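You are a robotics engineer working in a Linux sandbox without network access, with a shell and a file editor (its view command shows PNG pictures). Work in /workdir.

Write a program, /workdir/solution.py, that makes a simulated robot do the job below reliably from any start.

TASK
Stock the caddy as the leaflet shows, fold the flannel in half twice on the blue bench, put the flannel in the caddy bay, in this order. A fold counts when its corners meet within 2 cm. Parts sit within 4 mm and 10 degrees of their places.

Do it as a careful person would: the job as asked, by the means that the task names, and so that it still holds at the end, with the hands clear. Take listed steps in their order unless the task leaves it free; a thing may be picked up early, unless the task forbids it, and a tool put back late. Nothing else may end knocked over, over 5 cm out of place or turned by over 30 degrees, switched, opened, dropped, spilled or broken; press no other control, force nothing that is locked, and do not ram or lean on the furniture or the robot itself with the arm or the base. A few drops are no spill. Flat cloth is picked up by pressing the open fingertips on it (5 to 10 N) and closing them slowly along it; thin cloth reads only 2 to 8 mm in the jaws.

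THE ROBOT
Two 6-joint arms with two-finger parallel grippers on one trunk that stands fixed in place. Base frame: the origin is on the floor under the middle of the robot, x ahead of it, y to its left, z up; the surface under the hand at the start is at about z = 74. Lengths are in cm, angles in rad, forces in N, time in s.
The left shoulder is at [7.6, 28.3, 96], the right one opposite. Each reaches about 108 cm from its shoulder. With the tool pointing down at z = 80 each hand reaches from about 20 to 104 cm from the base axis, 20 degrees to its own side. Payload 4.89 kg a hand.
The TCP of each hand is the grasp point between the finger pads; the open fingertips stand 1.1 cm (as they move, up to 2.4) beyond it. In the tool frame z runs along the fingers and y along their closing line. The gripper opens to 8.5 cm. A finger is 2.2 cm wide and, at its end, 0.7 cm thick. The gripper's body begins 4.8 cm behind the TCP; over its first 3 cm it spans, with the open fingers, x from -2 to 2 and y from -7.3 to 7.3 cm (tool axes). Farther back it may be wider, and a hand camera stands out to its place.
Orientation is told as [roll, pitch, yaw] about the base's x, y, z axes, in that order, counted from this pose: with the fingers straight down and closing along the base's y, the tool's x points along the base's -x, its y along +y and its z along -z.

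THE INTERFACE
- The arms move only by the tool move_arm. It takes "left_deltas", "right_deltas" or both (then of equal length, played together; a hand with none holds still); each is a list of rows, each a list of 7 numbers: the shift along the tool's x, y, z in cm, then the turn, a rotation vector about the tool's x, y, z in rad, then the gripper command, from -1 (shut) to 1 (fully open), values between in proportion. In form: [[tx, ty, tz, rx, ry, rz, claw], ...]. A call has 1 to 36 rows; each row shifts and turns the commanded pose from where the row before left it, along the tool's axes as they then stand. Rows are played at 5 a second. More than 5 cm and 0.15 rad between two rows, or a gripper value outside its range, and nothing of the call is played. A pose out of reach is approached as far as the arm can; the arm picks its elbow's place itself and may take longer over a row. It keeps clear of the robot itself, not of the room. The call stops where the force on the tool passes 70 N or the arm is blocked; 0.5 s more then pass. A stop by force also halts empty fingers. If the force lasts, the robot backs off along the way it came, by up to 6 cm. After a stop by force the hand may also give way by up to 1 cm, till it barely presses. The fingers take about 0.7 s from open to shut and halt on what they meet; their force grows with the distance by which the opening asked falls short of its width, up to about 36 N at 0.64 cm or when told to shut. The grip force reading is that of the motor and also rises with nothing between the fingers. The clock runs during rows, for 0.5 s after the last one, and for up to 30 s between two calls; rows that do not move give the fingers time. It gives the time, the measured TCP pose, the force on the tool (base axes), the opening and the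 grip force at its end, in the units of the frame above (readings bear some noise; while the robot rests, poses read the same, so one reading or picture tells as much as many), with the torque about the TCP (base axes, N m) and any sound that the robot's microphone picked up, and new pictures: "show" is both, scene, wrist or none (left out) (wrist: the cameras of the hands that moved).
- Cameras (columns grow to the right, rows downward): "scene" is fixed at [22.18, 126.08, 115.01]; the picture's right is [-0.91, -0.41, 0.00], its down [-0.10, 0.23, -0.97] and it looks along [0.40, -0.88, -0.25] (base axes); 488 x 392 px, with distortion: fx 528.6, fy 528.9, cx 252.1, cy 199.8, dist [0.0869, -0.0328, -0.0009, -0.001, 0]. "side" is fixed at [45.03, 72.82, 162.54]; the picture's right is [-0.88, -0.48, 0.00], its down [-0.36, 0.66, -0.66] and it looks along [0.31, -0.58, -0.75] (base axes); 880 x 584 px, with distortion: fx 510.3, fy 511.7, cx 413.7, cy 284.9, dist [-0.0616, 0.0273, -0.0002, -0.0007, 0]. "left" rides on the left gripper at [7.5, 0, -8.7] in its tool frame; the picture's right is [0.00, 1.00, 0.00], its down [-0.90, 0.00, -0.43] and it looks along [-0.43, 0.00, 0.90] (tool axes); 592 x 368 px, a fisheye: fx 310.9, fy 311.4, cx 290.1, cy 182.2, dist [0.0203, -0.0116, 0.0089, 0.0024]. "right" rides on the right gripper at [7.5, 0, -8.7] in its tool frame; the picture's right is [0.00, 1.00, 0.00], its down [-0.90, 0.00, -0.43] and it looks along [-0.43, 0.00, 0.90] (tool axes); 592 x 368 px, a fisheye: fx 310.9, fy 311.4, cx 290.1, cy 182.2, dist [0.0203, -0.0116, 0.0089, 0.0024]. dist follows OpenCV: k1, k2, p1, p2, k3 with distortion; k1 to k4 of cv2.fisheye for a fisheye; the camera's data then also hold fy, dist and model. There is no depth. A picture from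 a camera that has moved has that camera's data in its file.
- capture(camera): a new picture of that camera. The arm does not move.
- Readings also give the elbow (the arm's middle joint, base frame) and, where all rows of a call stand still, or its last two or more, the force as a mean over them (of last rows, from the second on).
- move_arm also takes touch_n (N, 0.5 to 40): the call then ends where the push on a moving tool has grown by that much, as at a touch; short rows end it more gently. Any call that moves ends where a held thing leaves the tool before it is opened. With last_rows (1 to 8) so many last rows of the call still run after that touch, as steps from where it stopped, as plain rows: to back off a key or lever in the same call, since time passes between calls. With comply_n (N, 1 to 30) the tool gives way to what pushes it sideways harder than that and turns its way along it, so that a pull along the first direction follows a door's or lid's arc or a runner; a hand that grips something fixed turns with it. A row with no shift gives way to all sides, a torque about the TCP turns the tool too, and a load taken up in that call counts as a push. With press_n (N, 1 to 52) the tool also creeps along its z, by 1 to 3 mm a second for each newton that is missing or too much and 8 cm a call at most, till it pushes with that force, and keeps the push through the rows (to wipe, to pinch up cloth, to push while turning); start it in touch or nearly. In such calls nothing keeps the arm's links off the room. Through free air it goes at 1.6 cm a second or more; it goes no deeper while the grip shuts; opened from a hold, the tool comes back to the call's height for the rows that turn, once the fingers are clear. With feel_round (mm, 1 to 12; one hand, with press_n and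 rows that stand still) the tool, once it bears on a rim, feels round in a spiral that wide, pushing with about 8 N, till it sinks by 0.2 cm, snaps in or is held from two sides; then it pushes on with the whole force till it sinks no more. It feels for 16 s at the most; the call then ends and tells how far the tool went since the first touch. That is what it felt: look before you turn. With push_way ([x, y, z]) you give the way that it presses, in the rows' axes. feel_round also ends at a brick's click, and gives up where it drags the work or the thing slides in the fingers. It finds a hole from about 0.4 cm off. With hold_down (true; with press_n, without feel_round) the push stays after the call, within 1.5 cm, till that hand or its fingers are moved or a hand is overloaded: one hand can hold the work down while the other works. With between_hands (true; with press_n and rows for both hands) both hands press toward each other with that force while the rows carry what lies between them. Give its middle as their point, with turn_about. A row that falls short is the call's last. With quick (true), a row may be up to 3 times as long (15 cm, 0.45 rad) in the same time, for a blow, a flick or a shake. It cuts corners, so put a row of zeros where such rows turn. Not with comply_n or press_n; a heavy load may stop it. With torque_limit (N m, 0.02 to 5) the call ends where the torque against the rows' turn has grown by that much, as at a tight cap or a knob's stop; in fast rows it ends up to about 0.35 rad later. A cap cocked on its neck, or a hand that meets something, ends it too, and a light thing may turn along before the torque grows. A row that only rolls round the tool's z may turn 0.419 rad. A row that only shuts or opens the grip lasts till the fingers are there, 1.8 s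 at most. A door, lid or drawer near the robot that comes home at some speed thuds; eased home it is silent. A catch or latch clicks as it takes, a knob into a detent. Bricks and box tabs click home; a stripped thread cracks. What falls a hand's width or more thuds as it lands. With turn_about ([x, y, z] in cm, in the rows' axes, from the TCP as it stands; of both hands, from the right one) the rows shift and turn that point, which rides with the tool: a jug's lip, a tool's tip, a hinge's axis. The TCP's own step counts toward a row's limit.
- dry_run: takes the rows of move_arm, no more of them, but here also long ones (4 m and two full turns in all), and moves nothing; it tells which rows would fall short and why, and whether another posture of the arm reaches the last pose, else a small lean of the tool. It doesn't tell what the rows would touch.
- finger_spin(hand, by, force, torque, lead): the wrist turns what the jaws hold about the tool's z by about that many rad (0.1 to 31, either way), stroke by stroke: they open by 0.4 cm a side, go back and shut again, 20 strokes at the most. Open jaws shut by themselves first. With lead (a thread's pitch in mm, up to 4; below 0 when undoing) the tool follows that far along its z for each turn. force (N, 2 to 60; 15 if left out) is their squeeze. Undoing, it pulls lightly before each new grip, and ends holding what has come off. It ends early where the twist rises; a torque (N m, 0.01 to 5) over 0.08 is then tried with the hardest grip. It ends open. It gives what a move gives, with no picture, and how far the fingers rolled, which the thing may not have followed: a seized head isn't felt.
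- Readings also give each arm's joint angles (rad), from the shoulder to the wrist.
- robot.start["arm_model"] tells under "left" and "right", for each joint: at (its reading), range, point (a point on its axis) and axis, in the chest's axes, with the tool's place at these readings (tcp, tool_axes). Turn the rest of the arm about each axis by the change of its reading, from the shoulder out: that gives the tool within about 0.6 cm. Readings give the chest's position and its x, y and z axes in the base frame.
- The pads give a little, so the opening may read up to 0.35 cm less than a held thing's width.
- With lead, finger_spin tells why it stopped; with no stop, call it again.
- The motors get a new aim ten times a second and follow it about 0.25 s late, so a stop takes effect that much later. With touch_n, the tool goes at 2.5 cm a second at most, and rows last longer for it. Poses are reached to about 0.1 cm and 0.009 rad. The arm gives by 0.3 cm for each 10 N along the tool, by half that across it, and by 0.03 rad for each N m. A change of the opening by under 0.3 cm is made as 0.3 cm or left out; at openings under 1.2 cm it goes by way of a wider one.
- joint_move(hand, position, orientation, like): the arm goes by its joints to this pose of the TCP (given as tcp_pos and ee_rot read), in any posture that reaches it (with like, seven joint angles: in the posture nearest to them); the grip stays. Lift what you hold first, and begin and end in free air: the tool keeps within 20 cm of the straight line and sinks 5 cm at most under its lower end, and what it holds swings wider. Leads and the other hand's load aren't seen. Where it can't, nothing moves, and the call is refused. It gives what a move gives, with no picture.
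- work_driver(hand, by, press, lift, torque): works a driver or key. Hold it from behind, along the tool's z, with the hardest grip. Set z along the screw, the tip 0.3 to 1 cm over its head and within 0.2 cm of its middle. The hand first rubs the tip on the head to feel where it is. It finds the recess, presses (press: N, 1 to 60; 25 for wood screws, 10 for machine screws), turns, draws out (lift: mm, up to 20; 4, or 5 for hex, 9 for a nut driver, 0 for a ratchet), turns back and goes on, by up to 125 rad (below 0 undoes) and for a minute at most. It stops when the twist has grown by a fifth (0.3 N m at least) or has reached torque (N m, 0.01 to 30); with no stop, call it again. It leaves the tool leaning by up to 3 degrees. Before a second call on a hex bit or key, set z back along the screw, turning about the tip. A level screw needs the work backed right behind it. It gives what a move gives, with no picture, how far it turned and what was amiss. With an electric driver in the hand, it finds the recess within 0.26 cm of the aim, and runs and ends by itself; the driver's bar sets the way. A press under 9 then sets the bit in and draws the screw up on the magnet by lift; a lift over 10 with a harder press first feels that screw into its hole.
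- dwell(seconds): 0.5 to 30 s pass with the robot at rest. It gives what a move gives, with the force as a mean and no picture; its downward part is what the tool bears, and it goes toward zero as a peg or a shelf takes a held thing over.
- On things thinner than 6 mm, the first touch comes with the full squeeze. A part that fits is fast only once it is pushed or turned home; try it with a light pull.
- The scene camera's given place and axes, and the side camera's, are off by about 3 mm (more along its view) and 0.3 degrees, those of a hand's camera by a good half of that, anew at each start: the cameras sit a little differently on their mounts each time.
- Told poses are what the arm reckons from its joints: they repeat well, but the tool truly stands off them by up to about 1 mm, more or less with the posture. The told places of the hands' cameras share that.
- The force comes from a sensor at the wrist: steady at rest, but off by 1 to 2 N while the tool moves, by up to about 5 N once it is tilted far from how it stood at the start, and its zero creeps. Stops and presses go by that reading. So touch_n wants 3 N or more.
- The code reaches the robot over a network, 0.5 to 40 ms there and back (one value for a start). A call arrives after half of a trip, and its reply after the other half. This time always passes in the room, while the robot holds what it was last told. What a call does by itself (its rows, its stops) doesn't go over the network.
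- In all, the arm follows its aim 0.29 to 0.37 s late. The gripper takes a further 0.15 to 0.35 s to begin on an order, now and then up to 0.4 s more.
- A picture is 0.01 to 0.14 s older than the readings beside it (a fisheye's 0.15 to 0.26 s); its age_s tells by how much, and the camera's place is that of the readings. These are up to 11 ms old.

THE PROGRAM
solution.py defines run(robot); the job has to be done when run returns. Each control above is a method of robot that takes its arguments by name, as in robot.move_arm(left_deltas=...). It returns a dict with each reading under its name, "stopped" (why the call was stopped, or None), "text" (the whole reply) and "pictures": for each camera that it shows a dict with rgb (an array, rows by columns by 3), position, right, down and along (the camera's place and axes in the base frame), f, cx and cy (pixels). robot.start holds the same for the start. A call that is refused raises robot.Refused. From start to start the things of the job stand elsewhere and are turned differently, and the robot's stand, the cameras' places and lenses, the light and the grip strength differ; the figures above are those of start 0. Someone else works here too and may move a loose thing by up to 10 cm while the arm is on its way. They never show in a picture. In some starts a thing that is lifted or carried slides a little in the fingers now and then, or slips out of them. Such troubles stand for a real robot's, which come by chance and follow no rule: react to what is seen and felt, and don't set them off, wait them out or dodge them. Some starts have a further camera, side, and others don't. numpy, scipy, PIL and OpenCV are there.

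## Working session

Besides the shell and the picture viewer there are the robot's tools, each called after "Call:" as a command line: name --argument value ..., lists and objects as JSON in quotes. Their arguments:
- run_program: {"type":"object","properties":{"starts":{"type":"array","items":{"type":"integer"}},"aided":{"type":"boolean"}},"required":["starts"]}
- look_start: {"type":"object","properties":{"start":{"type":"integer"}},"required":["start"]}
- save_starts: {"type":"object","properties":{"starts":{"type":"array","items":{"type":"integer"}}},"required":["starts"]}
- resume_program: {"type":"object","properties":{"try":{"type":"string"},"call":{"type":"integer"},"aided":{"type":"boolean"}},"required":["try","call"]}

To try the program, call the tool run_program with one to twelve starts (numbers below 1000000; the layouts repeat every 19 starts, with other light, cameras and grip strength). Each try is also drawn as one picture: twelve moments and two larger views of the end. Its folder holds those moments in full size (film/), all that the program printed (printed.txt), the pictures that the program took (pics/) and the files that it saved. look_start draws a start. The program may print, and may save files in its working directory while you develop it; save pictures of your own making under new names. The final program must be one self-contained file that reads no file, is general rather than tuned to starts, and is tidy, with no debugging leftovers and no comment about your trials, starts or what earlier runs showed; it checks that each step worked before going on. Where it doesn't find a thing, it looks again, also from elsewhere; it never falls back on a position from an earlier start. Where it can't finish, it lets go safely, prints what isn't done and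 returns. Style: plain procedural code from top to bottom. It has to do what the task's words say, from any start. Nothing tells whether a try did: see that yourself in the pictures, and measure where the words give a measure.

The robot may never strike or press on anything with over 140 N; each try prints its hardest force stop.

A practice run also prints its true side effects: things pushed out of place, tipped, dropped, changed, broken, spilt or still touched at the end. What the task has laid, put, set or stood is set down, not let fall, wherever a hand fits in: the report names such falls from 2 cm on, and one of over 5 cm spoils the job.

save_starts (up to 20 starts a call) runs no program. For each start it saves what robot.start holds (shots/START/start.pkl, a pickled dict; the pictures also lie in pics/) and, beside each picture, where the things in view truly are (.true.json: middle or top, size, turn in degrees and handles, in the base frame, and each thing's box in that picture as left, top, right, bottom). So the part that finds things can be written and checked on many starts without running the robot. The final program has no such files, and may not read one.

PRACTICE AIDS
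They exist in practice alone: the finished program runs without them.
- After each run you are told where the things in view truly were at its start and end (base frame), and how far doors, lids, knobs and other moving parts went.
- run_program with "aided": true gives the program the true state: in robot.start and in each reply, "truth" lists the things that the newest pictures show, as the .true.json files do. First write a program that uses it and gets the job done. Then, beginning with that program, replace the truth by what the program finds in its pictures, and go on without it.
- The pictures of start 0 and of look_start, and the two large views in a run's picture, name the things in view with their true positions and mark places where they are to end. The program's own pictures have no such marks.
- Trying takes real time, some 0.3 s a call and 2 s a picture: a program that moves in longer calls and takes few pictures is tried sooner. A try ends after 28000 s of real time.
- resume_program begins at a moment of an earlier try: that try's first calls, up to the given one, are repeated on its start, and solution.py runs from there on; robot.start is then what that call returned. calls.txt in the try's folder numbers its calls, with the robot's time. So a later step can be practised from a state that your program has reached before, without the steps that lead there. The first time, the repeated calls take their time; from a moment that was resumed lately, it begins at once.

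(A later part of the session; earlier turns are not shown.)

```bash
cd /workdir; cat src/b_caddy.py src/c_parts.py; cat t28.py; cat cl.sh an3.py dev/m4.py dev/r1.py
```

```text
# ---------------------------------------------------------------- finding the caddy

# The caddy's own frame: x from the pockets toward the bay, origin in its middle.
CADDY_SIZE = np.array([30.5, 22.5])
DECK = 2.3
BAY_MIDDLE = np.array([3.8, 0.0])
POCKETS = {"jar": ((-11.52, 7.77), (4.6,)), "brush": ((-9.71, -1.1), (2.84, 9.3)),
           "eraser": ((-13.51, -1.1), (2.25, 5.03)),
           "white dauber": ((-13.41, -8.57), (1.72,)), "red dauber": ((-9.61, -8.57), (1.72,))}


def from_caddy(caddy, points):
    """Base-frame places of points on the deck; caddy is (x, y, yaw, deck height)."""
    points = np.asarray(points, float)
    xy = caddy[:2] + points[..., :1] * heading(caddy[2]) + points[..., 1:2] * across(heading(caddy[2]))
    return np.concatenate([xy, np.full(xy.shape[:-1] + (1,), caddy[3])], -1)


def caddy_clouds():
    """Convex point sets that cover the caddy and what stands in its pockets."""
    boxes = (box_points((-15.3, 15.3), (-11.3, 11.3), (-DECK, 0.7)), box_points((-14.7, -8.3), (-9.8, 10.0), (0.0, 3.9)))
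    return [from_caddy(state["caddy"], box[:, :2]) + box[:, 2:] * UP for box in boxes]


def rim_points(names):
    """Points on the pockets' rims, with the direction from the pocket onto the deck."""
    points, normals = [], []
    for name in names:
        middle, size = POCKETS[name]
        if len(size) == 1:
            for angle in np.linspace(0, 2 * math.pi, int(12 + 8 * size[0]), endpoint=False):
                normals.append(heading(angle))
                points.append(middle + heading(angle) * size[0] / 2)
            continue
        for normal in np.array([[1, 0], [-1, 0], [0, 1], [0, -1]]):
            half = abs(across(normal) @ size) / 2 - 0.3
            for offset in np.linspace(-half, half, int(4 + 4 * half)):
                normals.append(normal)
                points.append(middle + normal * size / 2 + across(normal) * offset)
    return np.array(points), np.array(normals, float)


def rim_sightings(view, caddy, names, span):
    """Where the picture steps from dark pocket to light deck, within `span` of each rim point."""
    points, normals = rim_points(names)
    offsets = np.arange(-span - 0.1, span + 0.11, 0.02)
    pixels = project(view, from_caddy(caddy, points[:, None] + normals[:, None] * offsets[:, None]))
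    profile = sample(view["colour"][..., 0], pixels)
    slope = ndimage.gaussian_filter1d(profile, 2.5, axis=1, order=1, mode="nearest")[:, 5:-5] / 0.02
    best = slope.argmax(1)
    rows = np.arange(len(best))
    warmth = sample(view["red"] - view["blue"], pixels[rows, np.minimum(best + 17, len(offsets) - 1)])
    visible = sample(view["seen"], pixels).min(1) > 0.5
    good = visible & (slope[rows, best] > 0.8) & (best > 0) & (best < slope.shape[1] - 1) & (abs(warmth - 1.0) < 0.45)
    return points[good], normals[good], pixels[rows, best + 5][good]


def fit_caddy(views, caddy, names, calibrate=False, spans=(0.7, 0.35, 0.25)):
    """Fits the caddy to its pockets' rims, and with `calibrate` the right camera's mount and the deck height too.

    Gives the caddy, the mount and how many rim points a picture agrees on.
    """
    mount = state["mount"]["right"]

    def unpack(values):
        return (values[:4], values[4:]) if calibrate else (np.r_[values, caddy[3]], mount)

    def misfit(values):
        pose, trial = unpack(values)
        turn = np.array([heading(pose[2]), across(heading(pose[2]))]).T
        errors = [(((on_level(mounted(view, trial), pixels, pose[3])[:, :2] - pose[:2]) @ turn - points) * normals).sum(1)
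                  for view, (points, normals, pixels) in zip(views, sightings)]
        prior = np.r_[trial[:3] / 0.2, trial[3:] / 0.003, (pose[3] - BENCH_Z - DECK) / 0.05] * 0.12
        return np.concatenate(errors + [prior])

    agreeing = 0
    for span in spans:
        sightings = [rim_sightings(mounted(view, mount), caddy, names, span) for view in views]
        start = np.r_[caddy, mount] if calibrate else caddy[:3]
        fit = least_squares(misfit, start, loss="cauchy", f_scale=span / 4, x_scale="jac")
        caddy, mount = unpack(fit.x)
        agreeing = (np.abs(fit.fun[:-7]) < 0.08).sum() / len(views)
    return caddy, mount, agreeing


def spot_caddy(views):
    """Rough pose of the caddy from its outline and its pockets, or None."""
    evidence = 0
    for view in views:
        wood = (abs(view["red"] - 0.53) < 0.13) & (abs(view["blue"] + 0.55) < 0.17)
        evidence = evidence + to_map(view, (2.0 * wood - 1) * view["seen"], BENCH_Z + DECK)
    evidence = np.pad(np.clip(evidence, -1, 1).astype(np.float32), 88)[::2, ::2]
    grid = 2 * CELL * np.stack(np.mgrid[-44:45, -44:45], -1)
    best = (0.45, None)
    for yaw in np.radians(np.arange(-180, 180, 3)):
        local = grid @ np.array([heading(yaw), across(heading(yaw))]).T
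        beyond = (np.abs(local) - CADDY_SIZE / 2).max(-1)
        template = np.where(beyond < 0, 1.0, np.where(beyond < 2, -1.0, 0.0))
        for middle, size in POCKETS.values():
            gap = np.abs(local - middle)
            template[np.hypot(*gap.T).T < size[0] / 2 if len(size) == 1 else (gap < np.array(size) / 2).all(-1)] = -3.0
        score = cv2.matchTemplate(evidence, template.astype(np.float32), cv2.TM_CCORR) / np.abs(template).sum()
        if score.max() > best[0]:
            cell = np.array(np.unravel_index(score.argmax(), score.shape))
            best = (score.max(), np.r_[MAP_ORIGIN + 2 * CELL * cell, yaw, BENCH_Z + DECK])
    return best[1]


# ---------------------------------------------------------------- finding the parts

def rings(*levels):
    return np.array([[*radius * heading(angle), z] for radius, z in levels
                     for angle in np.linspace(0, 2 * math.pi, 24, endpoint=False)])


def slab(length, width, low, high, bevel=0.0):
    sizes = np.array([length, width, high - low]) / 2
    cuts = [sizes - bevel * (1 - axis) for axis in np.eye(3)]
    return np.vstack([box_points(*[(-half, half) for half in cut]) for cut in cuts]) + UP * (low + high) / 2


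# Ranges of log red/green, log blue/green and log brightness, relative to the bench.
COLOURS = {"gold": ((0.2, 0.56), (-3.0, -0.75), (-1.2, 2.0)), "label": ((0.12, 0.6), (-0.48, -0.15), (-2.5, 0.7)),
           "wood": ((0.24, 0.46), (-0.6, -0.33), (-1.6, 0.5)), "bristle": ((0.13, 0.4), (-0.39, -0.15), (-3.0, -0.3)),
           "rubber": ((0.17, 0.33), (-0.6, -0.39), (-0.9, 1.2)), "white": ((0.11, 0.27), (-0.35, -0.17), (-0.2, 1.3)),
           "red": ((0.62, 2.0), (-0.56, -0.05), (-1.8, 0.3)), "flannel": ((0.56, 1.3), (-2.5, -0.68), (-3.0, 1.0)),
           "pine": ((0.26, 0.5), (-0.68, -0.35), (-3.0, 1.0))}
HANDLE = ("wood", rings((0.75, -2.95), (0.75, 1.45)))
HEAD = rings((1.2, 1.45), (1.2, 2.45), (0.7, 2.95))
UPRIGHT = np.eye(3)
UPSIDE_DOWN = spin([math.pi, 0, 0])
ON_SIDE = spin([math.pi / 2, 0, 0])
ON_END = spin([0, math.pi / 2, 0])
LYING = spin([0, math.pi / 2 - 0.1, 0])

# Convex pieces about the middle of the upright part, the telling colour first, and the ways that it can rest.
PARTS = {
    "jar": ([("gold", rings((2.2, 1.2), (2.2, 2.3))), ("label", rings((2.15, -2.3), (2.15, 1.2)))],
            [UPRIGHT, ON_END, UPSIDE_DOWN]),
    "brush": ([("bristle", slab(8.2, 2.3, -0.2, 1.9, 0.1)), ("wood", slab(9.0, 2.6, -1.9, -0.2, 0.25))],
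              [UPRIGHT, ON_SIDE, UPSIDE_DOWN, ON_END]),
    "eraser": ([("rubber", slab(4.8, 2.0, -1.7, 1.7, 0.05))], [UPRIGHT, ON_SIDE, ON_END]),
    "white dauber": ([("white", HEAD), HANDLE], [UPRIGHT, LYING]),
    "red dauber": ([("red", HEAD), HANDLE], [UPRIGHT, LYING]),
    "block": ([("pine", slab(9.5, 4.5, -1.0, 1.0, 0.05))], [UPRIGHT])}
ROUND = ("jar", "white dauber", "red dauber")


def coloured(view, name):
    """The pixels of this colour, and the overexposed ones that adjoin them."""
    ranges = zip((view["red"], view["blue"], view["light"]), COLOURS[name])
    mask = np.all([(low < value) & (value < high) for value, (low, high) in ranges], 0)
    cores = cv2.morphologyEx(mask.astype(np.uint8), cv2.MORPH_OPEN, disc(2))
    return (mask | ndimage.binary_dilation(cores, iterations=25, mask=view["rgb"][..., 0] > 235)) & view["seen"]


def clouds_of(name, middle, axes):
    return [middle + points @ axes.T for _, points in PARTS[name][0]]


def half_height(name, axes):
    """From the part's middle down to its lowest point."""
    return -np.vstack(clouds_of(name, 0, axes))[:, 2].min()


def evidence_for(view, name):
    """Images of what is not bench, of the part's telling colour, and of where each of the two can be trusted."""
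    if name not in view:
        warm = view["colour"][..., 0] - view["colour"][..., 2]
        solid = np.clip(warm / np.maximum(cv2.dilate(warm, disc(3)), 0.3 * np.exp(view["light"]) + 0.05), 0, 1)
        solid[view["red"] - view["blue"] > 0.6] = np.maximum(solid, 0.6)[view["red"] - view["blue"] > 0.6]
        own = [coloured(view, colour) for colour, _ in PARTS[name][0]]
        foreign = ((solid > 0.6) & ~np.any(own, 0)).astype(np.uint8)
        foreign = cv2.dilate(cv2.morphologyEx(foreign, cv2.MORPH_OPEN, disc(2)), disc(2)) > 0
        view[name] = (solid, cv2.GaussianBlur(own[0].astype(np.float32), (0, 0), 1), view["seen"] & ~foreign, view["seen"])
    return view[name]


def coverage(view, cloud, pixels, softness):
    corners = cv2.convexHull(project(view, cloud).astype(np.float32))[:, 0]
    sides = np.roll(corners, -1, 0) - corners
    normals = sides[:, ::-1] * [1, -1] / (np.linalg.norm(sides, axis=1, keepdims=True) + 1e-6)
    beyond = (pixels @ normals.T - (corners * normals).sum(1)).max(1)
    return 0.5 - 0.5 * np.tanh(beyond / softness)


def fit_part(view, name, pose_of, values, prior=None, rounds=2, steps=8):
    """Tunes the values behind pose_of(values) = (middle, axes) to the picture. Gives them and the match, up to 1."""
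    solid, telling, trusted, seen = evidence_for(view, name)

    def drawn(trial):
        clouds = clouds_of(name, *pose_of(trial))
        covers = [coverage(view, cloud, pixels, 0.9 + 0.4 * stride) for cloud in clouds]
        nearest = np.argmin([np.linalg.norm(cloud.mean(0) - view["position"]) for cloud in clouds])
        return np.max(covers, 0), covers[0] * (1 - covers[nearest]) if nearest else covers[0]

    def misfit(trial):
        whole, key = drawn(trial)
        errors = np.r_[(whole - solid[cells]) * trusted[cells], 0.4 * (key - telling[cells]) * seen[cells]]
        return errors if prior is None else np.r_[errors, prior(trial)]

    values = np.array(values, float)
    for _ in range(rounds):
        near = hull_mask(view, clouds_of(name, *pose_of(values)), 10)
        stride = 1 + int(math.sqrt(near.sum() / 2500))
        cells = tuple(stride * index for index in np.nonzero(near[::stride, ::stride]))
        pixels = np.stack(cells[::-1], 1).astype(np.float32)
        if len(pixels) < 50:
            return values, 0.0
        for _ in range(steps):
            errors = misfit(values)
            slopes = np.array([(misfit(values + nudge) - errors) / 0.01 for nudge in 0.01 * np.eye(len(values))])
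            change = np.linalg.solve(slopes @ slopes.T + np.eye(len(values)), -slopes @ errors)
            values += np.clip(change, -0.5, 0.5)
            if np.abs(change).max() < 0.005:
                break
    whole, key = drawn(values)
    rim = ndimage.binary_dilation(hull_mask(view, clouds_of(name, *pose_of(values))), iterations=6)[cells] * seen[cells]
    shape = np.abs(whole - solid[cells]) * trusted[cells] + whole * ~trusted[cells]
    wrong = (shape * rim).sum() / (whole.sum() + 1) + 0.5 * (np.abs(key - telling[cells]) * rim).sum() / (key.sum() + 0.2 * whole.sum() + 1)
    return values, 1 - wrong - 0.5 * (whole * ~seen[cells]).sum() / (whole.sum() + 1)


def fit_resting(view, name, rest, xy, yaw, **options):
    height = BENCH_Z + half_height(name, rest)

    def pose_of(values):
        return at_height(values, height), spin(values[2] / 3 * UP) @ rest

    values, match = fit_part(view, name, pose_of, [*xy, 3 * yaw], prior=lambda trial: [trial[2] - 3 * yaw], **options)
    middle, axes = pose_of(values)
    return {"name": name, "middle": middle, "axes": axes, "rest": rest, "yaw": values[2] / 3, "match": match}


def patches(view, colour, allowed):
    """The middle pixels of the part-sized patches of this colour within the map `allowed`."""
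    labels, _ = ndimage.label(cv2.morphologyEx(coloured(view, colour).astype(np.uint8), cv2.MORPH_OPEN, disc(1)))
    for label, box in enumerate(ndimage.find_objects(labels), 1):
        pixels = np.argwhere(labels[box] == label)[:, ::-1] + [box[1].start, box[0].start]
        place = on_level(view, pixels.mean(0), BENCH_Z + 3)
        area = len(pixels) * (np.linalg.norm(place - view["position"]) / view["focal"][0]) ** 2
        if 1.2 < area < 80 and map_value(allowed, place[None])[0] > 0.5:
            yield pixels.mean(0)


def spot_part(view, name, allowed):
    """The best match of the part resting on the bench within the map `allowed`, or None."""
    pieces, rests = PARTS[name]
    guesses = []
    for rest in rests:
        colour, cloud = pieces[-1] if rest is UPSIDE_DOWN else pieces[0]
        key = rest @ cloud.mean(0)
        turns = 1 if name in ROUND and abs(rest[2, 2]) > 0.9 else 6 if name == "eraser" or abs(rest[2, 2]) > 0.9 else 12
        for pixel in patches(view, colour, allowed):
            seat = on_level(view, pixel, BENCH_Z + half_height(name, rest) + key[2])
            guesses += [fit_resting(view, name, rest, (seat - spin(yaw * UP) @ key)[:2], yaw, rounds=1, steps=0)
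                        for yaw in np.arange(turns) * math.pi / 6]
    guesses.sort(key=lambda part: -part["match"])
    short = [part for rest in rests for part in [guess for guess in guesses if guess["rest"] is rest][:3]]
    fits = [fit_resting(view, name, part["rest"], part["middle"][:2], part["yaw"]) for part in short]
    best = max(fits, key=lambda part: part["match"] + 0.04 * (part["rest"] is UPRIGHT), default=None)
    return best if best and best["match"] > 0.0 else None


from off import *
import off,re,os
def local_corners(points, box):
    local=(points-box[:2])@frame(box[2]).T; out=[]
    for signs in CORNERS:
        d=box[3:]/2-local*signs   # distance inward from each side
        off_=[np.median(d[(d[:,k]<2.0)&(np.abs(d[:,1-k]-5.5)<2.5),k]) if ((d[:,k]<2.0)&(np.abs(d[:,1-k]-5.5)<2.5)).sum()>5 else np.nan for k in (0,1)]
        out.append(box[:2]+((box[3:]/2-off_)*signs)@frame(box[2]))
    return np.array(out)
rows=[]
for d in sorted(glob.glob('runs/03[89]_*')):
    for l in open(d+'/log.txt'):
        m=re.match(r'\[\d+\|(\d+)\|\d+\] ROUND \d+ folds 0 share (\S+)',l)
        if not m or float(m.group(2))<0.92: continue
        n=int(m.group(1)); s=pickle.load(open(f'{d}/s{n:04d}.pkl','rb'))
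        vs=[vpkl(f'{d}/v{x:04d}.pkl') for x in (n-1,n)]; blk=state['block']; state.update(s); state.setdefault('block',blk)
        if '038' in d: state['block']=blk
        pts,real=flannel_outline(vs); box=neat_box(pts,0,1.6)
        if box is None: continue
        T=np.array(vs[1]['T']['flannel']['own_corners']); C=local_corners(pts,box)
        one=[flannel_outline([v]) for v in vs]; Cs=[local_corners(p,box) for p,_ in one]
        for i,signs in enumerate(CORNERS):
            if overhang(C[i])>-0.8 or np.isnan(C[i]).any(): continue
            u=unit(signs)@frame(box[2]); t=T[np.linalg.norm(T[:,:2]-C[i],axis=1).argmin()]
            b=[-((p-c[i])@u).max() for (p,_),c in zip(one,Cs)]; ok=[bool(r[np.linalg.norm(p-C[i],axis=1)<4].mean()>0.9) for p,r in one]
            tan=[(C[i]-v['position'][:2])@u/(v['position'][2]-74) for v in vs]
            rows.append((d[5:],n,i,-((pts-C[i])@u).max(),*b,*tan,all(ok),(C[i]-t[:2])@u,(C[i]-t[:2])@across(u),t[2]-74))
pickle.dump(rows,open('v/corners.pkl','wb')); print(len(rows))
#!/bin/bash
python3 an3.py $1 "${2:-FT (overview|ironed|END|inbay)|BOX|TROUBLE|END|CRASH|IRON|flip|SPREAD|GAVEUP}" | sed -E "s/ \{'(left|right)': \([0-9.-]+\).*//; s/'//g; s/ragged/r/; s/overview/ov/; s/np\.//g" | cut -c1-130
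import sys,re,glob,numpy as np,itertools
np.set_printoptions(precision=1,suppress=True,linewidth=200,sign=' ')
# an3.py RUNGLOB [regex] : compact log with corner distances
pat=sys.argv[2] if len(sys.argv)>2 else 'FT|ROUND|BOX|TROUBLE|END|CRASH|shift|bites|flip|slide|bay|REL'
for d in sorted(glob.glob('runs/'+sys.argv[1]+'*')):
    print('==',d[5:])
    for l in open(d+'/log.txt'):
        if ' mv ' in l or not re.search(pat,l): continue
        l=re.sub(r'^\[(\d+)\|(\d+)\|\d+\]',r'\2',l.rstrip()); l=re.sub(r' +',' ',l).replace('np.float64','').replace('array','').replace('[ ','[').replace(' ]',']')
        m=re.search(r'FT (\w+) (\[\[.*?\]\]) open (\S+) top (\S+)',l)
        if m:
            c=np.array(eval(m.group(2))); D=np.linalg.norm(c[:,None]-c,axis=-1); s=[D[i,(i+1)%4] for i in range(4)]
            f1=min(max(s[0],s[2]),max(s[1],s[3])); c[:,2]-=74
            l=f"{l.split()[0]} {m.group(1)} "+' '.join('(%.1f %.1f %.1f)'%tuple(p) for p in c)+f" f1 {f1:.1f} f2 {D.max():.1f} o{m.group(3)} t{float(m.group(4))-74:.1f}"
        print(l[:200])
import traceback
real_run = run
def run(robot):
    state["rounds"] = 20
    try:
        real_run(robot)
    except Exception:
        log("CRASH", traceback.format_exc())
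import traceback
def run(robot):
    restore(robot, "031_start20/s0309.pkl"); state["rounds"] = 5
    try:
        state["loop"] = 1, -state["box"][1], 0, 0, 0
        find_front()
        spread_ = spread
        def stop(*a): raise SystemExit
        globals()["spread"] = stop
        fold_and_stow()
    except Trouble as t:
        log("END", t); ft("trouble", True)
    except SystemExit:
        log("STOP")
    except Exception:
        log("CRASH", traceback.format_exc())
```

```bash
cd /workdir; ./cl.sh 039_start57 "FT (overview|ironed|END|laid|kite)|BOX|TROUBLE|CRASH|IRON|flip|SPREAD|GAVEUP|PINCH" | head -90
```

```text
== 039_start57
22 TROUBLE the jar is not where it was
260 ov (97.4 22.6 0.4) (95.0 13.3 0.1) (95.9 4.3 2.1) (80.1 21.1 0.1) f1 17.4 f2 23.1 o0.28 t5.9
260 BOX 0 [89.71 12.64 0.08 17.67 18.32] r 3.98 [0.24 4.87 0.46 2.4] False
260 SPREAD None
266 PINCH left [81.53 13.08] 3.6 h -0.04 w 0.27 7.2 ypl [-1.44 0.03 0.]
272 kite (78.7 -9.3 0.1) (73.2 -15.4 1.0) (67.6 5.7 0.1) (79.3 16.0 0.1) f1 15.6 f2 32.0 o0.4 t4.0
277 PINCH right [79.07 -11.04] 3.6 h 0.02 w 0.44 8.4 ypl [0.56 -0.01 0.04]
281 laid (73.7 -10.5 0.1) (83.5 -19.8 0.8) (69.4 9.7 0.6) (87.8 18.8 1.5) f1 20.5 f2 38.8 o0.55 t2.9
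287 ov (73.7 -10.4 0.1) (83.0 -19.6 1.2) (69.4 9.7 0.6) (88.1 19.0 1.3) f1 20.9 f2 38.9 o0.56 t2.4
287 BOX 0 [83.94 -1.59 0.37 18.97 31.59] r 3.92 [0.37 0.58 -2.61 5.54] False
287 SPREAD ((24.8), True_, ([4., 4.]))
294 PINCH left [72.1 6.1] 3.6 h -0.04 w 0.31 5.9 ypl [-1.26 0.04 0.]
294 PINCH right [81.3 -16.72] 3.6 h -0.02 w 0.24 4.4 ypl [2.02 0.03 0.02]
298 laid (84.8 -16.4 0.1) (63.3 -13.5 2.2) (62.9 13.4 0.4) (84.6 17.1 0.2) f1 22.0 f2 37.3 o0.81 t2.5
304 ov (84.8 -16.4 0.1) (62.3 -14.7 1.5) (61.4 15.6 0.6) (84.6 17.1 0.2) f1 23.3 f2 39.6 o0.87 t1.5
304 BOX 0 [74.96 0.18 0.01 25.85 32.77] r 0.37 [0.47 0.72 0.22 0.28] False
304 SPREAD ((25.6), True_, ([4., 4.]))
311 PINCH left [86.76 13.06] 3.6 h 0.05 w 0.37 6.1 ypl [-1.56 -0.04 0.]
311 PINCH right [86.68 -12.42] 3.6 h 0.04 w 0.44 34.5 ypl [1.54 -0.03 0.]
315 laid (92.9 -16.0 1.1) (69.9 -15.8 1.3) (69.3 16.7 0.5) (92.0 15.9 0.1) f1 23.0 f2 40.3 o0.83 t2.8
321 ov (92.6 -16.2 0.1) (69.9 -15.7 1.3) (69.4 16.7 0.5) (91.8 15.9 0.2) f1 22.7 f2 40.3 o0.86 t2.0
321 BOX 0 [82.07 0.05 -0.01 25.67 33.16] r 0.16 [0.33 0.85 0.28 0.07] False
321 SPREAD ((25.1), True_, ([4., 4.]))
328 PINCH left [70.72 12.65] 3.6 h -0.04 w 0.27 4.7 ypl [-1.58 0.03 0.]
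328 PINCH right [70.32 -12.33] 3.6 h -0.05 w 0.27 5.4 ypl [1.61 0.04 0.]
332 laid (84.4 -16.8 0.1) (62.9 -13.9 2.5) (63.1 15.4 2.0) (84.3 16.1 0.3) f1 21.8 f2 38.7 o0.81 t3.2
338 ov (84.4 -16.8 0.1) (61.9 -15.5 1.5) (61.3 16.1 0.8) (84.3 16.1 0.3) f1 23.0 f2 40.2 o0.88 t1.5
338 BOX 0 [74.4 -0.42 -0.01 26.01 33.13] r 0.24 [0.23 0.94 0.49 0.34] False
338 SPREAD ((25.6), True_, ([4., 4.]))
345 PINCH left [86.42 12.2] 3.6 h 0.0 w 0.27 10.7 ypl [-1.5 -0.04 -0.]
345 PINCH right [86.21 -13.26] 3.6 h -0.05 w 0.48 35.1 ypl [1.57 -0.03 0.01]
349 laid (94.3 -15.8 0.8) (70.0 -15.5 1.4) (69.4 16.9 0.5) (91.8 16.0 0.1) f1 24.3 f2 41.1 o0.82 t3.7
355 ov (92.8 -16.5 0.1) (70.0 -15.4 1.4) (69.5 16.9 0.5) (91.9 16.6 0.6) f1 22.9 f2 40.7 o0.86 t1.8
355 BOX 0 [82.12 0.06 0. 25.71 33.23] r 0.18 [0.3 0.98 0.12 -0.41] False
355 SPREAD None
361 PINCH left [86.95 15.77] 3.6 h -0.05 w 0.24 8.3 ypl [-0.1 0. -0.04]
367 kite (78.1 -7.9 0.5) (67.0 -8.4 1.4) (65.2 6.1 0.5) (69.9 16.6 0.2) f1 11.5 f2 25.8 o0.45 t4.0
376 PINCH right [74.41 -11.91] 3.6 h -0.02 w 0.31 7.4 ypl [0.03 0. 0.03]
381 kite (85.0 -3.5 0.5) (68.1 -16.5 0.2) (71.9 5.0 0.1) (72.4 10.8 1.0) f1 21.3 f2 27.6 o0.42 t4.4
386 PINCH left [75.98 6.72] 3.6 h 0.11 w 0.41 10.4 ypl [1.47 -0.03 0.]
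390 laid (76.0 -7.8 0.1) (81.2 -17.0 0.4) (67.3 10.9 0.7) (87.5 17.7 0.3) f1 21.3 f2 35.3 o0.53 t3.8
396 ov (76.1 -7.8 0.1) (81.0 -17.1 0.5) (67.3 10.9 0.7) (87.4 17.5 0.4) f1 21.2 f2 35.2 o0.55 t2.6
396 BOX 0 [83.16 0.85 0.4 21.72 30.75] r 4.65 [0.36 1.01 -0.37 7.8] False
396 SPREAD ((21.1), False, ([4.]))
403 PINCH left [70.05 7.28] 3.6 h -0.07 w 0.27 7.9 ypl [-1.22 0.04 0.01]
403 PINCH right [78.29 -11.87] 3.6 h -0.01 w 0.44 9.5 ypl [2.04 0.03 0.01]
407 laid (90.7 -16.2 1.3) (66.3 -13.3 0.1) (63.0 14.6 2.8) (87.5 14.4 0.1) f1 24.6 f2 41.5 o0.9 t3.6
413 ov (90.8 -16.2 1.3) (66.2 -13.4 0.1) (61.2 15.3 0.4) (87.5 14.4 0.1) f1 26.3 f2 43.2 o0.94 t2.1
413 BOX 0 [76.5 -0.24 0.02 28.96 32.71] r 0.49 [0.36 2.41 1.87 0.14] False
416 IRON {left: ([62.25, 15.18]), right: ([62.98, -16.31])} 6.3
421 ironed (89.7 -15.1 1.2) (64.4 -13.6 0.1) (59.2 16.9 0.5) (86.8 14.9 0.1) f1 27.7 f2 44.2 o0.97 t1.4
424 IRON {left: ([90.01, 15.83]), right: ([90.74, -15.67])} 5.2
429 ironed (91.6 -13.1 0.2) (66.0 -11.6 0.1) (61.6 18.8 0.5) (89.0 18.0 0.1) f1 27.4 f2 43.8 o0.98 t1.1
432 ov (91.6 -13.1 0.2) (66.0 -11.6 0.1) (61.6 18.8 0.5) (89.0 18.0 0.1) f1 27.4 f2 43.8 o0.98 t1.1
432 BOX 0 [76.61 2.4 0.03 28.77 33.2] r 0.34 [0.06 2.02 1.16 0.6] False
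435 IRON {left: ([89.98, 18.75]), right: ([63.23, -13.94])} 5.5
440 ironed (91.6 -11.5 0.2) (66.9 -10.5 0.1) (63.5 19.1 0.5) (90.6 19.2 0.1) f1 27.1 f2 41.5 o0.91 t1.1
443 ov (91.6 -11.5 0.2) (66.9 -10.5 0.1) (63.5 19.1 0.5) (90.6 19.2 0.1) f1 27.1 f2 41.5 o0.91 t1.1
443 BOX 0 [77.71 3.73 0.02 27.37 32.33] r 0.79 [0.47 1. 0.09 0.87] False
443 SPREAD ((21.2), False, ([4.]))
450 PINCH left [88.67 19.84] 3.6 h 0.03 w 0.2 35.0 ypl [0.07 -0.07 -0.04]
450 PINCH right [67.55 18.31] 3.6 h 0.07 w 0.17 35.1 ypl [0.04 0.07 -0.03]
455 laid (94.1 14.9 0.7) (94.7 -13.7 0.4) (63.2 -14.1 1.7) (64.1 10.8 1.1) f1 28.6 f2 42.4 o0.9 t2.3
461 ov (94.1 14.9 0.7) (94.7 -13.7 0.4) (62.3 -14.5 0.7) (63.4 11.1 0.1) f1 28.6 f2 43.3 o0.94 t1.6
461 BOX 0 [78.59 -0.07 0.04 32.38 28.5] r 0.43 [1.43 -0.16 0.28 0.42] False
464 IRON {left: ([62.52, 13.02]), right: ([63.5 , -14.26])} 4.4
469 ironed (93.7 14.7 0.7) (94.5 -13.7 0.6) (62.0 -15.9 0.1) (63.3 11.6 0.1) f1 28.4 f2 44.1 o0.97 t1.4
472 IRON {left: ([93.68, 14.13]), right: ([94.66, -13.15])} 3.8
477 ironed (94.7 15.1 0.5) (94.8 -13.5 0.1) (63.0 -16.2 0.1) (63.5 11.3 0.1) f1 28.6 f2 44.6 o0.97 t1.4
480 ov (94.7 15.1 0.5) (94.8 -13.5 0.1) (63.0 -16.2 0.1) (63.5 11.3 0.1) f1 28.6 f2 44.6 o0.97 t1.4
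480 BOX 0 [78.67 -0.62 0.05 33.04 29.12] r 0.25 [1.54 -0.03 0.04 1.52] False
483 IRON {left: ([62.1 , 12.56]), right: ([95.24, -13.8])} 4.6
488 ironed (92.4 15.1 0.1) (93.7 -12.5 1.0) (61.3 -13.3 0.1) (61.7 13.5 0.1) f1 27.6 f2 42.1 o0.93 t1.3
491 ov (92.4 15.1 0.1) (93.7 -12.5 1.0) (61.3 -13.3 0.1) (61.7 13.5 0.1) f1 27.6 f2 42.1 o0.93 t1.3
491 BOX 0 [76.84 0.78 0.01 32.63 27.52] r 0.71 [0.16 0.44 0.73 -0.24] False
491 SPREAD ((24.7), True_, ([4., 4.]))
498 PINCH left [65.32 -12.14] 3.6 h -0.02 w 0.31 6.0 ypl [0.06 0. 0.03]
498 PINCH right [89.95 -12.1] 3.6 h -0.03 w 0.27 10.0 ypl [0.02 0. 0.03]
503 laid (90.1 -16.5 1.1) (62.2 -14.5 1.6) (63.4 14.9 2.2) (89.1 14.8 0.1) f1 28.0 f2 41.2 o0.9 t2.7
509 ov (90.1 -16.5 1.1) (61.8 -15.1 0.1) (62.2 15.7 0.3) (89.1 14.8 0.1) f1 28.4 f2 42.6 o0.94 t1.5
509 BOX 0 [76.48 -0.33 -0.01 28.46 32.51] r 0.47 [0.51 0.69 1.17 0.34] False
512 IRON {left: ([62.96, 15.42]), right: ([62.75, -15.89])} 3.8
517 ironed (89.4 -16.4 1.1) (61.4 -15.9 0.1) (60.6 16.5 0.1) (88.1 14.6 0.1) f1 28.0 f2 43.7 o0.96 t1.2
520 IRON {left: ([90.22, 15.23]), right: ([90.01, -16.07])} 3.8
525 ironed (90.0 -16.6 0.5) (61.4 -15.6 0.6) (61.3 16.8 0.1) (89.1 15.3 0.1) f1 28.6 f2 44.0 o0.99 t1.0
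528 ov (90.0 -16.6 0.5) (61.4 -15.6 0.6) (61.3 16.8 0.1) (89.1 15.3 0.1) f1 28.6 f2 44.0 o0.99 t1.0
528 BOX 0 [75.75 -0.11 -0.01 29. 33.18] r 0.29 [0.14 0.95 0.86 0.31] False
539 ov (86.1 -16.3 0.6) (59.6 -15.5 -1.6) (58.3 16.8 -1.8) (85.0 15.2 0.1) f1 26.8 f2 43.3 o0.95 t0.9
539 BOX 0 [72.19 -0.08 -0.01 28.36 32.94] r 0.29 [0.39 0.13 1.07 0.38] True
```

```bash
cd /workdir; for s in 57 58 59 67 72; do ./cl.sh 039_start$s "FT (overview|END|inbay)|BOX|TROUBLE|CRASH|flip|GAVEUP" | awk '/flip draw/{c++} {a[NR]=$0} c==1&&!f{f=NR} END{print a[1]; for(i=f-2;i<=NR;i++)print a[i]}' | grep -v '^$' | head -22; done
```

```text
== 039_start57
539 ov (86.1 -16.3 0.6) (59.6 -15.5 -1.6) (58.3 16.8 -1.8) (85.0 15.2 0.1) f1 26.8 f2 43.3 o0.95 t0.9
539 BOX 0 [72.19 -0.08 -0.01 28.36 32.94] r 0.29 [0.39 0.13 1.07 0.38] True
539 flip draw 0 pitch -0.2
562 ov (85.4 -16.7 0.3) (85.5 -15.5 1.2) (85.9 16.4 1.6) (84.6 15.2 0.1) f1 2.3 f2 33.1 o0.5 t1.8
562 BOX 1 [78.88 -0.28 0.01 14.3 33.48] r 0.16 [0.31 0.15 0.05 0.97] False
573 ov (86.1 -16.9 0.2) (87.3 -16.7 0.7) (86.7 16.7 1.3) (85.1 15.4 0.1) f1 2.4 f2 33.6 o0.51 t1.6
573 BOX 1 [79.6 -0.28 0.02 14.4 33.7] r 0.14 [0.23 0.15 0.02 0.1] False
584 ov (90.6 6.0 0.2) (90.4 7.2 0.6) (57.4 7.4 -0.7) (59.6 6.2 -1.4) f1 2.6 f2 33.2 o0.49 t1.6
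584 BOX 1 [74.13 -0.22 -0. 33.27 14.17] r 0.31 [-0.15 -0.25 0.33 -0.03] True
584 flip draw 1 pitch -0.1
607 ov (89.5 6.3 0.2) (89.3 7.6 0.1) (90.5 7.3 0.4) (87.9 5.7 2.0) f1 2.5 f2 3.4 o0.26 t2.5
607 BOX 2 [82.21 -0.43 0.06 16.93 14.4] r 0.18 [0.77 0.12 0.22 0.27] False
615 GAVEUP the flannel is not folded
617 END (90.2 6.8 0.2) (90.0 8.1 0.1) (91.2 7.8 0.4) (89.6 7.4 2.4) f1 2.4 f2 2.6 o0.27 t2.5
== 039_start58
596 ov (81.4 -16.9 0.1) (52.4 -16.4 -1.0) (53.1 16.4 -2.2) (81.1 16.4 1.4) f1 29.0 f2 43.8 o0.97 t1.4
596 BOX 0 [67.24 -0.03 -0. 29.01 33.15] r 0.29 [0.77 -0.43 0.27 0.17] True
596 flip draw 0 pitch -0.3
619 ov (81.4 -16.9 0.1) (80.8 -16.7 0.4) (81.3 16.3 1.5) (81.1 16.5 1.1) f1 0.7 f2 33.4 o0.52 t1.5
619 BOX 1 [74.2 -0.06 -0.01 14.53 33.6] r 0.15 [0.19 0.43 0.18 0.26] False
630 ov (82.1 -17.0 0.1) (81.7 -17.1 0.3) (82.1 16.4 1.4) (81.8 16.6 1.0) f1 0.5 f2 33.7 o0.51 t1.6
630 BOX 1 [74.76 -0.09 -0.01 14.39 33.82] r 0.14 [0.27 0.4 0.17 0.03] False
641 ov (53.2 -7.6 -1.3) (52.5 -7.2 -0.7) (85.7 -6.9 1.4) (85.9 -6.6 1.1) f1 1.0 f2 33.5 o0.52 t1.6
641 BOX 1 [69.23 0.06 0.01 33.81 14.48] r 0.23 [0.45 0.34 0.09 -0.07] True
641 flip draw 0 pitch -0.2
664 ov (85.7 -7.3 1.5) (86.3 -6.8 0.9) (85.0 -7.2 0.9) (85.1 -7.0 0.7) f1 1.0 f2 1.4 o0.27 t2.1
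664 BOX 2 [77.94 0.13 -0. 16.7 14.72] r 0.12 [0.15 0.24 0.61 0.14] False
675 ov (86.2 -7.9 1.3) (86.7 -7.3 0.7) (85.4 -7.7 0.8) (85.6 -7.4 0.6) f1 1.0 f2 1.4 o0.25 t2.1
675 BOX 2 [78.51 -0.28 -0.02 16.85 14.59] r 0.13 [0.25 0.21 0.58 0.06] False
687 ov (51.6 -0.5 1.3) (51.7 -1.3 0.7) (52.3 -0.1 0.7) (52.4 -0.4 0.6) f1 1.0 f2 1.3 o0.26 t2.1
687 BOX 2 [62.8 0.13 -0.77 14.91 16.92] r 0.55 [0.37 -0.42 -0.01 0.87] False
710 inbay (73.9 -29.6 2.2) (73.3 -30.3 1.6) (74.5 -29.7 1.6) (74.4 -29.9 1.3) f1 1.1 f2 1.3 o0.25 t2.4
739 END (73.5 -29.3 1.9) (73.2 -29.9 1.4) (74.4 -29.4 1.3) (74.3 -29.6 1.2) f1 0.8 f2 1.3 o0.26 t2.4
== 039_start59
358 ov (81.5 -16.6 0.9) (52.3 -15.6 -0.7) (53.0 15.7 -1.1) (81.7 16.8 0.1) f1 29.3 f2 43.8 o0.98 t0.9
358 BOX 0 [67.58 -0.08 -0.01 28.56 33.46] r 0.23 [0.42 0.27 0.1 0.07] True
358 flip draw 0 pitch -0.3
381 ov (80.2 -17.2 0.9) (81.5 -15.3 0.1) (81.5 16.3 0.8) (81.0 16.5 0.1) f1 2.4 f2 33.7 o0.5 t1.6
381 BOX 1 [74.64 -0.39 0.01 14.67 33.7] r 0.27 [0.17 0.05 0.07 1.2] False
392 ov (80.3 -17.1 0.6) (82.3 -16.1 0.1) (82.3 16.9 0.5) (81.6 16.7 0.1) f1 2.3 f2 34.1 o0.51 t1.5
392 BOX 1 [74.88 0. -0.01 14.65 33.99] r 0.24 [0.14 0.01 0.01 0.6] False
403 ov (52.2 -5.5 -0.2) (53.6 -7.1 -1.1) (86.2 -7.3 0.5) (86.0 -6.5 0.1) f1 2.3 f2 34.1 o0.51 t1.5
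403 BOX 1 [69.57 0.16 -0.01 34. 14.51] r 0.41 [-0.01 0.86 -0.25 0.08] True
414 ov (52.5 -5.7 -2.7) (53.8 -6.9 -2.4) (84.9 -7.5 0.5) (84.8 -6.7 0.1) f1 1.8 f2 32.6 o0.49 t1.5
414 BOX 1 [68.79 -0.05 0. 32.9 14.53] r 0.41 [-0.12 1.08 -0.31 0.05] True
414 flip draw 0 pitch -0.3
427 TROUBLE the flannel is not where it was
434 ov (53.4 -5.5 -0.7) (53.5 -6.1 -2.3) (83.6 -5.9 0.5) (83.4 -5.2 0.1) f1 1.7 f2 30.2 o0.48 t1.6
434 BOX 1 [70.37 0.71 0.06 26.17 14.5] r 0.41 [-0.14 -1.16 -0.07 0.06] False
474 ov (61.5 2.3 0.3) (79.6 -18.5 0.1) (63.9 -2.7 0.1) (81.9 16.0 0.1) f1 24.6 f2 34.6 o0.51 t3.0
474 BOX 0 [74.58 -1.72 -0.01 20.3 34.53] r 5.29 [7.57 9.8 -1.26 1.15] False
491 ov (56.2 14.0 0.3) (57.7 -11.1 0.1) (88.6 -14.5 0.1) (88.7 12.7 0.1) f1 27.2 f2 43.2 o0.95 t2.5
491 BOX 0 [73.04 0.4 -0.03 32.98 28.83] r 0.59 [0.57 1.78 1.87 0.5] False
510 ov (53.1 12.3 -0.7) (54.9 -14.5 0.1) (86.1 -16.2 0.1) (86.0 11.5 0.1) f1 27.7 f2 43.6 o0.97 t1.9
510 BOX 0 [70.04 -1.67 -0. 33.08 29.29] r 0.39 [0.76 0.79 1.67 0.44] True
== 039_start67
510 ov (63.2 -16.8 -1.8) (89.6 -15.2 0.1) (91.8 16.4 0.5) (64.3 16.0 -1.7) f1 27.6 f2 43.9 o0.95 t0.7
510 BOX 0 [77.01 0.06 -0. 28. 33.2] r 0.47 [0.32 -0.39 -0. 0.92] True
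510 flip draw 1 pitch -0.1
533 ov (89.4 -16.6 1.1) (88.9 -15.1 0.1) (90.6 16.8 0.5) (88.2 15.0 1.6) f1 3.2 f2 33.4 o0.5 t1.9
533 BOX 1 [83.02 0.19 0.02 14.19 33.42] r 0.15 [-0.02 0.19 0.1 0.73] False
544 ov (90.1 -16.6 0.9) (89.5 -15.1 0.1) (91.1 17.1 0.3) (89.8 16.0 2.1) f1 2.5 f2 33.7 o0.5 t2.1
544 BOX 1 [83.5 0.35 0.02 14.16 33.65] r 0.20 [-0.07 0.26 0.02 0.69] False
555 ov (95.9 6.1 0.7) (94.3 5.6 0.1) (62.7 8.2 -1.1) (62.8 6.8 1.4) f1 2.9 f2 33.3 o0.51 t1.6
555 BOX 1 [78.76 0.32 -0.02 33.81 14.23] r 0.28 [0.33 0.25 1.01 -0.13] True
555 flip draw 1 pitch 0.1
578 ov (94.5 6.6 0.5) (93.0 5.9 0.1) (94.5 7.4 1.8) (95.0 6.3 0.1) f1 2.1 f2 2.7 o0.27 t2.3
578 BOX 2 [86.82 0.25 0. 16.59 14.32] r 0.15 [0.02 0.2 0.56 0.17] False
589 ov (96.9 9.1 0.4) (95.3 8.4 0.1) (96.9 10.0 1.8) (97.7 9.1 0.1) f1 2.1 f2 2.8 o0.26 t2.4
589 BOX 2 [89.35 2.53 0.03 16.51 14.38] r 0.14 [-0.05 0.25 0.28 0.3] False
601 ov (62.5 7.2 -6.4) (64.6 6.0 -5.2) (60.8 4.5 -4.0) (62.9 7.1 -4.7) f1 3.4 f2 4.3 o0.24 t3.3
601 BOX 2 [67.77 3.84 0.65 14.45 17.41] r 1.29 [3.76 0.57 0.28 0.72] False
612 ov (60.8 3.4 -1.2) (64.4 2.4 -2.3) (62.5 0.7 0.9) (62.2 3.6 -0.7) f1 3.9 f2 4.1 o0.27 t3.5
612 BOX 2 [71.14 0.51 0.71 14.49 17.69] r 0.47 [0.56 0.72 0.4 0.6] False
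635 inbay (83.2 -30.0 1.7) (84.9 -32.6 0.6) (82.8 -33.5 1.9) (84.1 -30.4 1.7) f1 2.6 f2 3.5 o0.27 t3.5
664 END (82.4 -29.4 0.9) (84.2 -32.1 0.6) (81.9 -32.9 1.6) (83.2 -29.6 1.0) f1 2.6 f2 3.6 o0.26 t3.5
== 039_start72
485 ov (53.3 17.0 -2.0) (81.6 16.8 0.9) (81.6 -16.8 0.1) (54.2 -16.8 -1.8) f1 28.4 f2 44.1 o0.98 t0.9
485 BOX 0 [67.32 0.04 -0. 28.28 32.99] r 0.22 [0.26 0.01 0. 0.05] True
485 flip draw 0 pitch -0.3
508 ov (80.8 16.7 1.3) (81.0 16.6 0.9) (81.2 -17.0 0.1) (79.6 -16.5 2.0) f1 2.5 f2 33.7 o0.48 t2.7
508 BOX 1 [73.98 -0.09 0.01 14.38 33.13] r 0.48 [0.1 1.01 0.17 0.28] False
519 ov (81.9 16.2 1.2) (81.8 16.3 0.7) (82.2 -17.3 0.1) (81.9 -17.1 1.7) f1 1.6 f2 33.6 o0.49 t2.4
519 BOX 1 [75.15 -0.49 0.04 13.98 33.31] r 0.27 [0.06 0.59 0.14 0.05] False
530 ov (52.8 7.8 -1.0) (52.8 7.4 -1.3) (85.7 6.3 0.1) (85.4 6.1 1.7) f1 1.6 f2 33.0 o0.48 t2.4
530 BOX 1 [69.03 -0.3 -0.01 32.83 13.54] r 0.50 [-0.38 0.32 0.1 0.43] True
530 flip draw 1 pitch -0.3
553 ov (83.9 7.5 0.7) (83.0 7.3 0.8) (84.4 5.9 0.1) (84.1 6.4 1.0) f1 1.1 f2 2.1 o0.26 t2.6
553 BOX 2 [76.37 -0.74 0.09 16.78 14.02] r 0.20 [0.18 0.38 0.29 0.59] False
564 ov (85.8 10.3 0.1) (85.2 10.3 0.2) (86.2 8.2 0.1) (86.0 8.9 0.5) f1 0.8 f2 2.3 o0.26 t2.4
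564 BOX 2 [78.79 1.65 0.12 16.57 14.4] r 0.26 [0.05 0.54 0.45 0.75] False
576 ov (51.0 0.3 0.1) (51.2 -0.1 0.1) (52.4 2.0 -0.3) (52.0 1.4 0.4) f1 1.0 f2 2.5 o0.27 t2.4
576 BOX 2 [62.24 -0.32 0.76 14.61 16.75] r 0.90 [-0.48 0.52 1.22 0.24] False
599 inbay (73.7 -24.6 1.0) (73.6 -25.1 1.1) (75.9 -24.2 0.6) (75.2 -24.3 1.3) f1 1.0 f2 2.5 o0.26 t2.5
645 END (73.1 -24.0 0.9) (72.9 -24.2 0.9) (75.4 -23.8 0.6) (74.6 -23.7 1.1) f1 0.9 f2 2.5 o0.26 t2.6
```

```bash
cd /workdir; python3 an3.py "03[5-9]_" "REL gripped|FT gripped" | sed -E 's/ o[0-9.]+ t.*//' | cut -c1-150
```

```text
== 035_start20
332 gripped (72.7 12.9 1.1) (73.2 13.6 0.1) (58.9 -16.5 0.7) (58.7 -15.9 0.8) f1 1.3 f2 33.3
332 REL gripped left [54.54 -0.32 74.82] 0.27
332 REL gripped right [54.66 -10.06 74.9] 0.27
369 gripped (72.7 12.9 1.1) (73.2 13.6 0.1) (58.9 -16.5 0.7) (58.7 -15.9 0.8) f1 1.3 f2 33.3
369 REL gripped right [54.56 -8.04 74.96] 0.46
== 036_start20
332 gripped (84.6 2.2 1.0) (85.5 1.9 0.1) (53.2 1.6 2.3) (53.0 1.4 2.6) f1 1.3 f2 32.6
332 REL gripped left [54.6 -0.57 74.86] 0.27
332 REL gripped right [54.67 -10.14 74.92] 0.27
369 gripped (52.6 -7.0 3.1) (53.8 -6.7 1.7) (52.3 -8.1 3.4) (52.7 -5.9 3.4) f1 2.2 f2 2.7
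369 REL gripped right [54.69 -7.34 74.98] 0.49
== 037_start20
332 gripped (84.4 2.1 1.0) (85.3 1.9 0.1) (52.7 1.7 2.7) (52.6 1.5 2.9) f1 1.3 f2 32.8
332 REL gripped left [54.59 -0.51 74.73] 0.27
332 REL gripped right [54.62 -9.94 74.77] 0.27
369 gripped (52.8 -10.0 2.8) (53.0 -9.5 2.5) (52.4 -8.7 3.6) (52.1 -8.2 3.4) f1 0.6 f2 2.0
369 REL gripped right [54.64 -8.49 74.97] 0.46
== 038_start32
== 038_start33
341 gripped (57.8 -23.3 2.7) (86.3 -23.4 0.1) (86.5 9.7 0.3) (59.8 9.0 0.7) f1 28.6 f2 43.8
341 REL gripped left [59.55 6.69 74.79] 0.2
341 REL gripped right [59.57 -21.35 74.81] 0.2
375 gripped (57.8 -11.4 2.7) (57.9 -11.9 2.4) (90.5 -11.8 0.2) (90.3 -10.3 1.0) f1 1.7 f2 32.8
375 REL gripped left [59.62 0.29 74.75] 0.29
375 REL gripped right [59.62 -9.4 74.72] 0.32
412 gripped (57.5 -9.4 3.1) (57.4 -8.8 3.4) (57.4 -9.0 2.7) (58.0 -9.9 2.3) f1 1.1 f2 1.7
412 REL gripped right [59.56 -9.03 74.78] 0.61
== 038_start34
== 038_start35
318 gripped (85.5 -0.2 0.1) (85.5 -28.6 0.7) (52.9 -29.2 2.6) (52.8 -0.4 2.5) f1 28.8 f2 43.7
318 REL gripped left [54.48 -2.56 74.86] 0.2
318 REL gripped right [54.53 -27.24 74.85] 0.2
352 gripped (81.0 -18.7 0.1) (52.6 -17.6 2.7) (52.9 -18.8 2.5) (81.4 -18.7 1.0) f1 1.3 f2 28.9
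352 REL gripped left [54.51 -4.51 74.74] 0.27
352 REL gripped right [54.51 -16.86 74.74] 0.36
388 gripped (52.1 -12.4 3.2) (52.2 -13.4 3.6) (52.1 -13.1 3.6) (51.8 -12.6 3.7) f1 0.6 f2 1.1
388 REL gripped right [54.52 -12.38 74.97] 0.44
== 038_start36
== 038_start37
== 038_start38
372 gripped (57.5 -28.9 2.7) (58.0 -0.2 2.4) (90.4 -0.2 0.4) (90.1 -29.1 0.1) f1 28.9 f2 43.7
372 REL gripped left [59.42 -2.8 74.8] 0.2
372 REL gripped right [59.29 -26.56 74.74] 0.16
406 gripped (86.3 -2.4 0.2) (57.7 -2.6 2.7) (57.9 -2.3 2.4) (86.3 -2.5 0.1) f1 0.5 f2 28.7
406 REL gripped left [59.43 -4.28 74.74] 0.28
406 REL gripped right [59.36 -15.92 74.77] 0.28
443 gripped (57.0 -15.4 3.4) (57.1 -14.8 3.5) (57.1 -14.4 3.7) (58.5 -15.6 1.6) f1 2.4 f2 2.8
443 REL gripped right [59.41 -15.2 74.98] 0.44
== 038_start39
== 038_start40
== 038_start41
== 038_start45
== 038_start48
506 gripped (91.0 -25.6 1.4) (64.0 -23.7 1.3) (63.1 7.7 2.2) (91.3 7.8 0.1) f1 28.3 f2 43.5
506 REL gripped left [64.45 5.55 74.77] 0.21
506 REL gripped right [64.39 -22.72 74.79] 0.21
540 gripped (95.5 3.6 1.4) (93.9 2.8 0.3) (62.4 3.3 3.0) (62.8 5.0 2.5) f1 2.1 f2 33.1
540 REL gripped left [64.47 2.86 74.7] 0.32
540 REL gripped right [64.47 -7.29 74.7] 0.32
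== 039_start57
545 gripped (85.3 -16.8 0.7) (58.0 -14.5 2.2) (57.4 16.0 2.5) (84.6 15.1 0.1) f1 27.4 f2 43.1
545 REL gripped left [59.46 14.32 74.7] 0.85
545 REL gripped right [59.45 -14.19 74.76] 0.27
590 gripped (90.2 6.1 0.2) (89.9 7.4 0.7) (57.3 6.9 3.2) (58.8 5.9 1.3) f1 2.6 f2 33.0
590 REL gripped left [59.48 4.66 74.71] 0.31
590 REL gripped right [59.39 -5.06 74.82] 0.27
== 039_start58
602 gripped (81.4 -16.9 0.1) (52.9 -16.0 2.6) (52.5 15.9 3.0) (80.9 16.5 1.4) f1 28.6 f2 43.8
602 REL gripped left [54.57 14.47 74.77] 0.2
602 REL gripped right [54.63 -14.38 74.77] 0.2
647 gripped (53.0 -7.3 2.5) (52.8 -6.9 2.8) (85.3 -7.1 1.4) (85.5 -6.8 1.1) f1 0.5 f2 32.7
647 REL gripped left [54.66 5.02 74.77] 0.29
647 REL gripped right [54.62 -5.1 74.8] 0.29
695 gripped (52.3 -0.3 3.6) (52.4 -1.3 3.2) (52.8 0.1 2.7) (52.8 -0.3 2.6) f1 1.1 f2 1.5
695 REL gripped right [54.65 -1.08 74.91] 0.49
== 039_start59
364 gripped (80.2 -17.3 0.8) (52.4 -14.4 3.1) (52.5 15.6 3.1) (80.8 16.4 0.1) f1 28.5 f2 43.1
364 REL gripped left [54.62 14.51 74.84] 0.21
364 REL gripped right [54.49 -14.54 74.82] 0.17
420 gripped (53.9 -5.6 1.1) (53.4 -6.6 1.6) (83.7 -6.0 0.5) (83.5 -5.3 0.1) f1 1.2 f2 30.3
420 REL gripped left [54.65 5.02 74.86] 0.38
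420 REL gripped right [54.58 -5.06 74.77] 0.8
538 gripped (52.8 13.8 2.7) (54.0 -13.5 1.3) (84.6 -15.1 0.1) (85.5 14.1 0.1) f1 29.2 f2 43.0
538 REL gripped left [54.6 12.19 74.76] 0.17
538 REL gripped right [54.55 -12.62 74.8] 0.24
594 gripped (53.3 7.8 2.0) (78.8 8.1 1.8) (80.3 7.4 0.3) (54.5 6.8 0.7) f1 2.2 f2 27.1
594 REL gripped left [54.63 6.06 74.78] 0.38
594 REL gripped right [54.65 -6.28 74.72] 0.45
== 039_start67
516 gripped (62.8 -16.4 2.6) (89.6 -15.2 0.1) (91.5 16.7 0.4) (63.8 15.1 1.2) f1 27.8 f2 43.9
516 REL gripped left [64.28 14.56 74.8] 0.2
516 REL gripped right [64.44 -14.19 74.83] 0.16
561 gripped (95.2 6.4 0.7) (93.8 5.7 0.1) (62.7 7.8 2.5) (62.6 6.6 2.8) f1 1.7 f2 32.7
561 REL gripped left [64.32 5.42 74.79] 0.29
561 REL gripped right [64.32 -4.36 74.79] 0.29
620 gripped (61.8 3.4 3.6) (64.2 2.4 0.9) (62.9 1.0 3.2) (62.3 3.8 3.4) f1 3.0 f2 3.7
620 REL gripped right [64.44 3.09 74.9] 0.4
== 039_start70
== 039_start72
491 gripped (52.3 15.6 3.1) (81.0 16.7 0.9) (81.1 -17.0 0.1) (53.8 -16.3 1.1) f1 28.8 f2 43.6
491 REL gripped left [54.47 14.32 74.76] 0.24
491 REL gripped right [54.39 -14.22 74.82] 0.92
536 gripped (52.4 7.7 2.8) (52.4 7.0 2.5) (85.1 5.9 0.1) (84.8 5.7 1.7) f1 1.6 f2 32.9
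536 REL gripped left [54.42 4.46 74.77] 1.11
536 REL gripped right [54.38 -4.78 74.75] 1.0
584 gripped (51.9 0.1 3.6) (51.8 -0.3 3.9) (53.0 2.0 2.0) (52.5 1.4 2.7) f1 1.0 f2 3.2
584 REL gripped right [54.42 -0.28 74.9] 0.49
```

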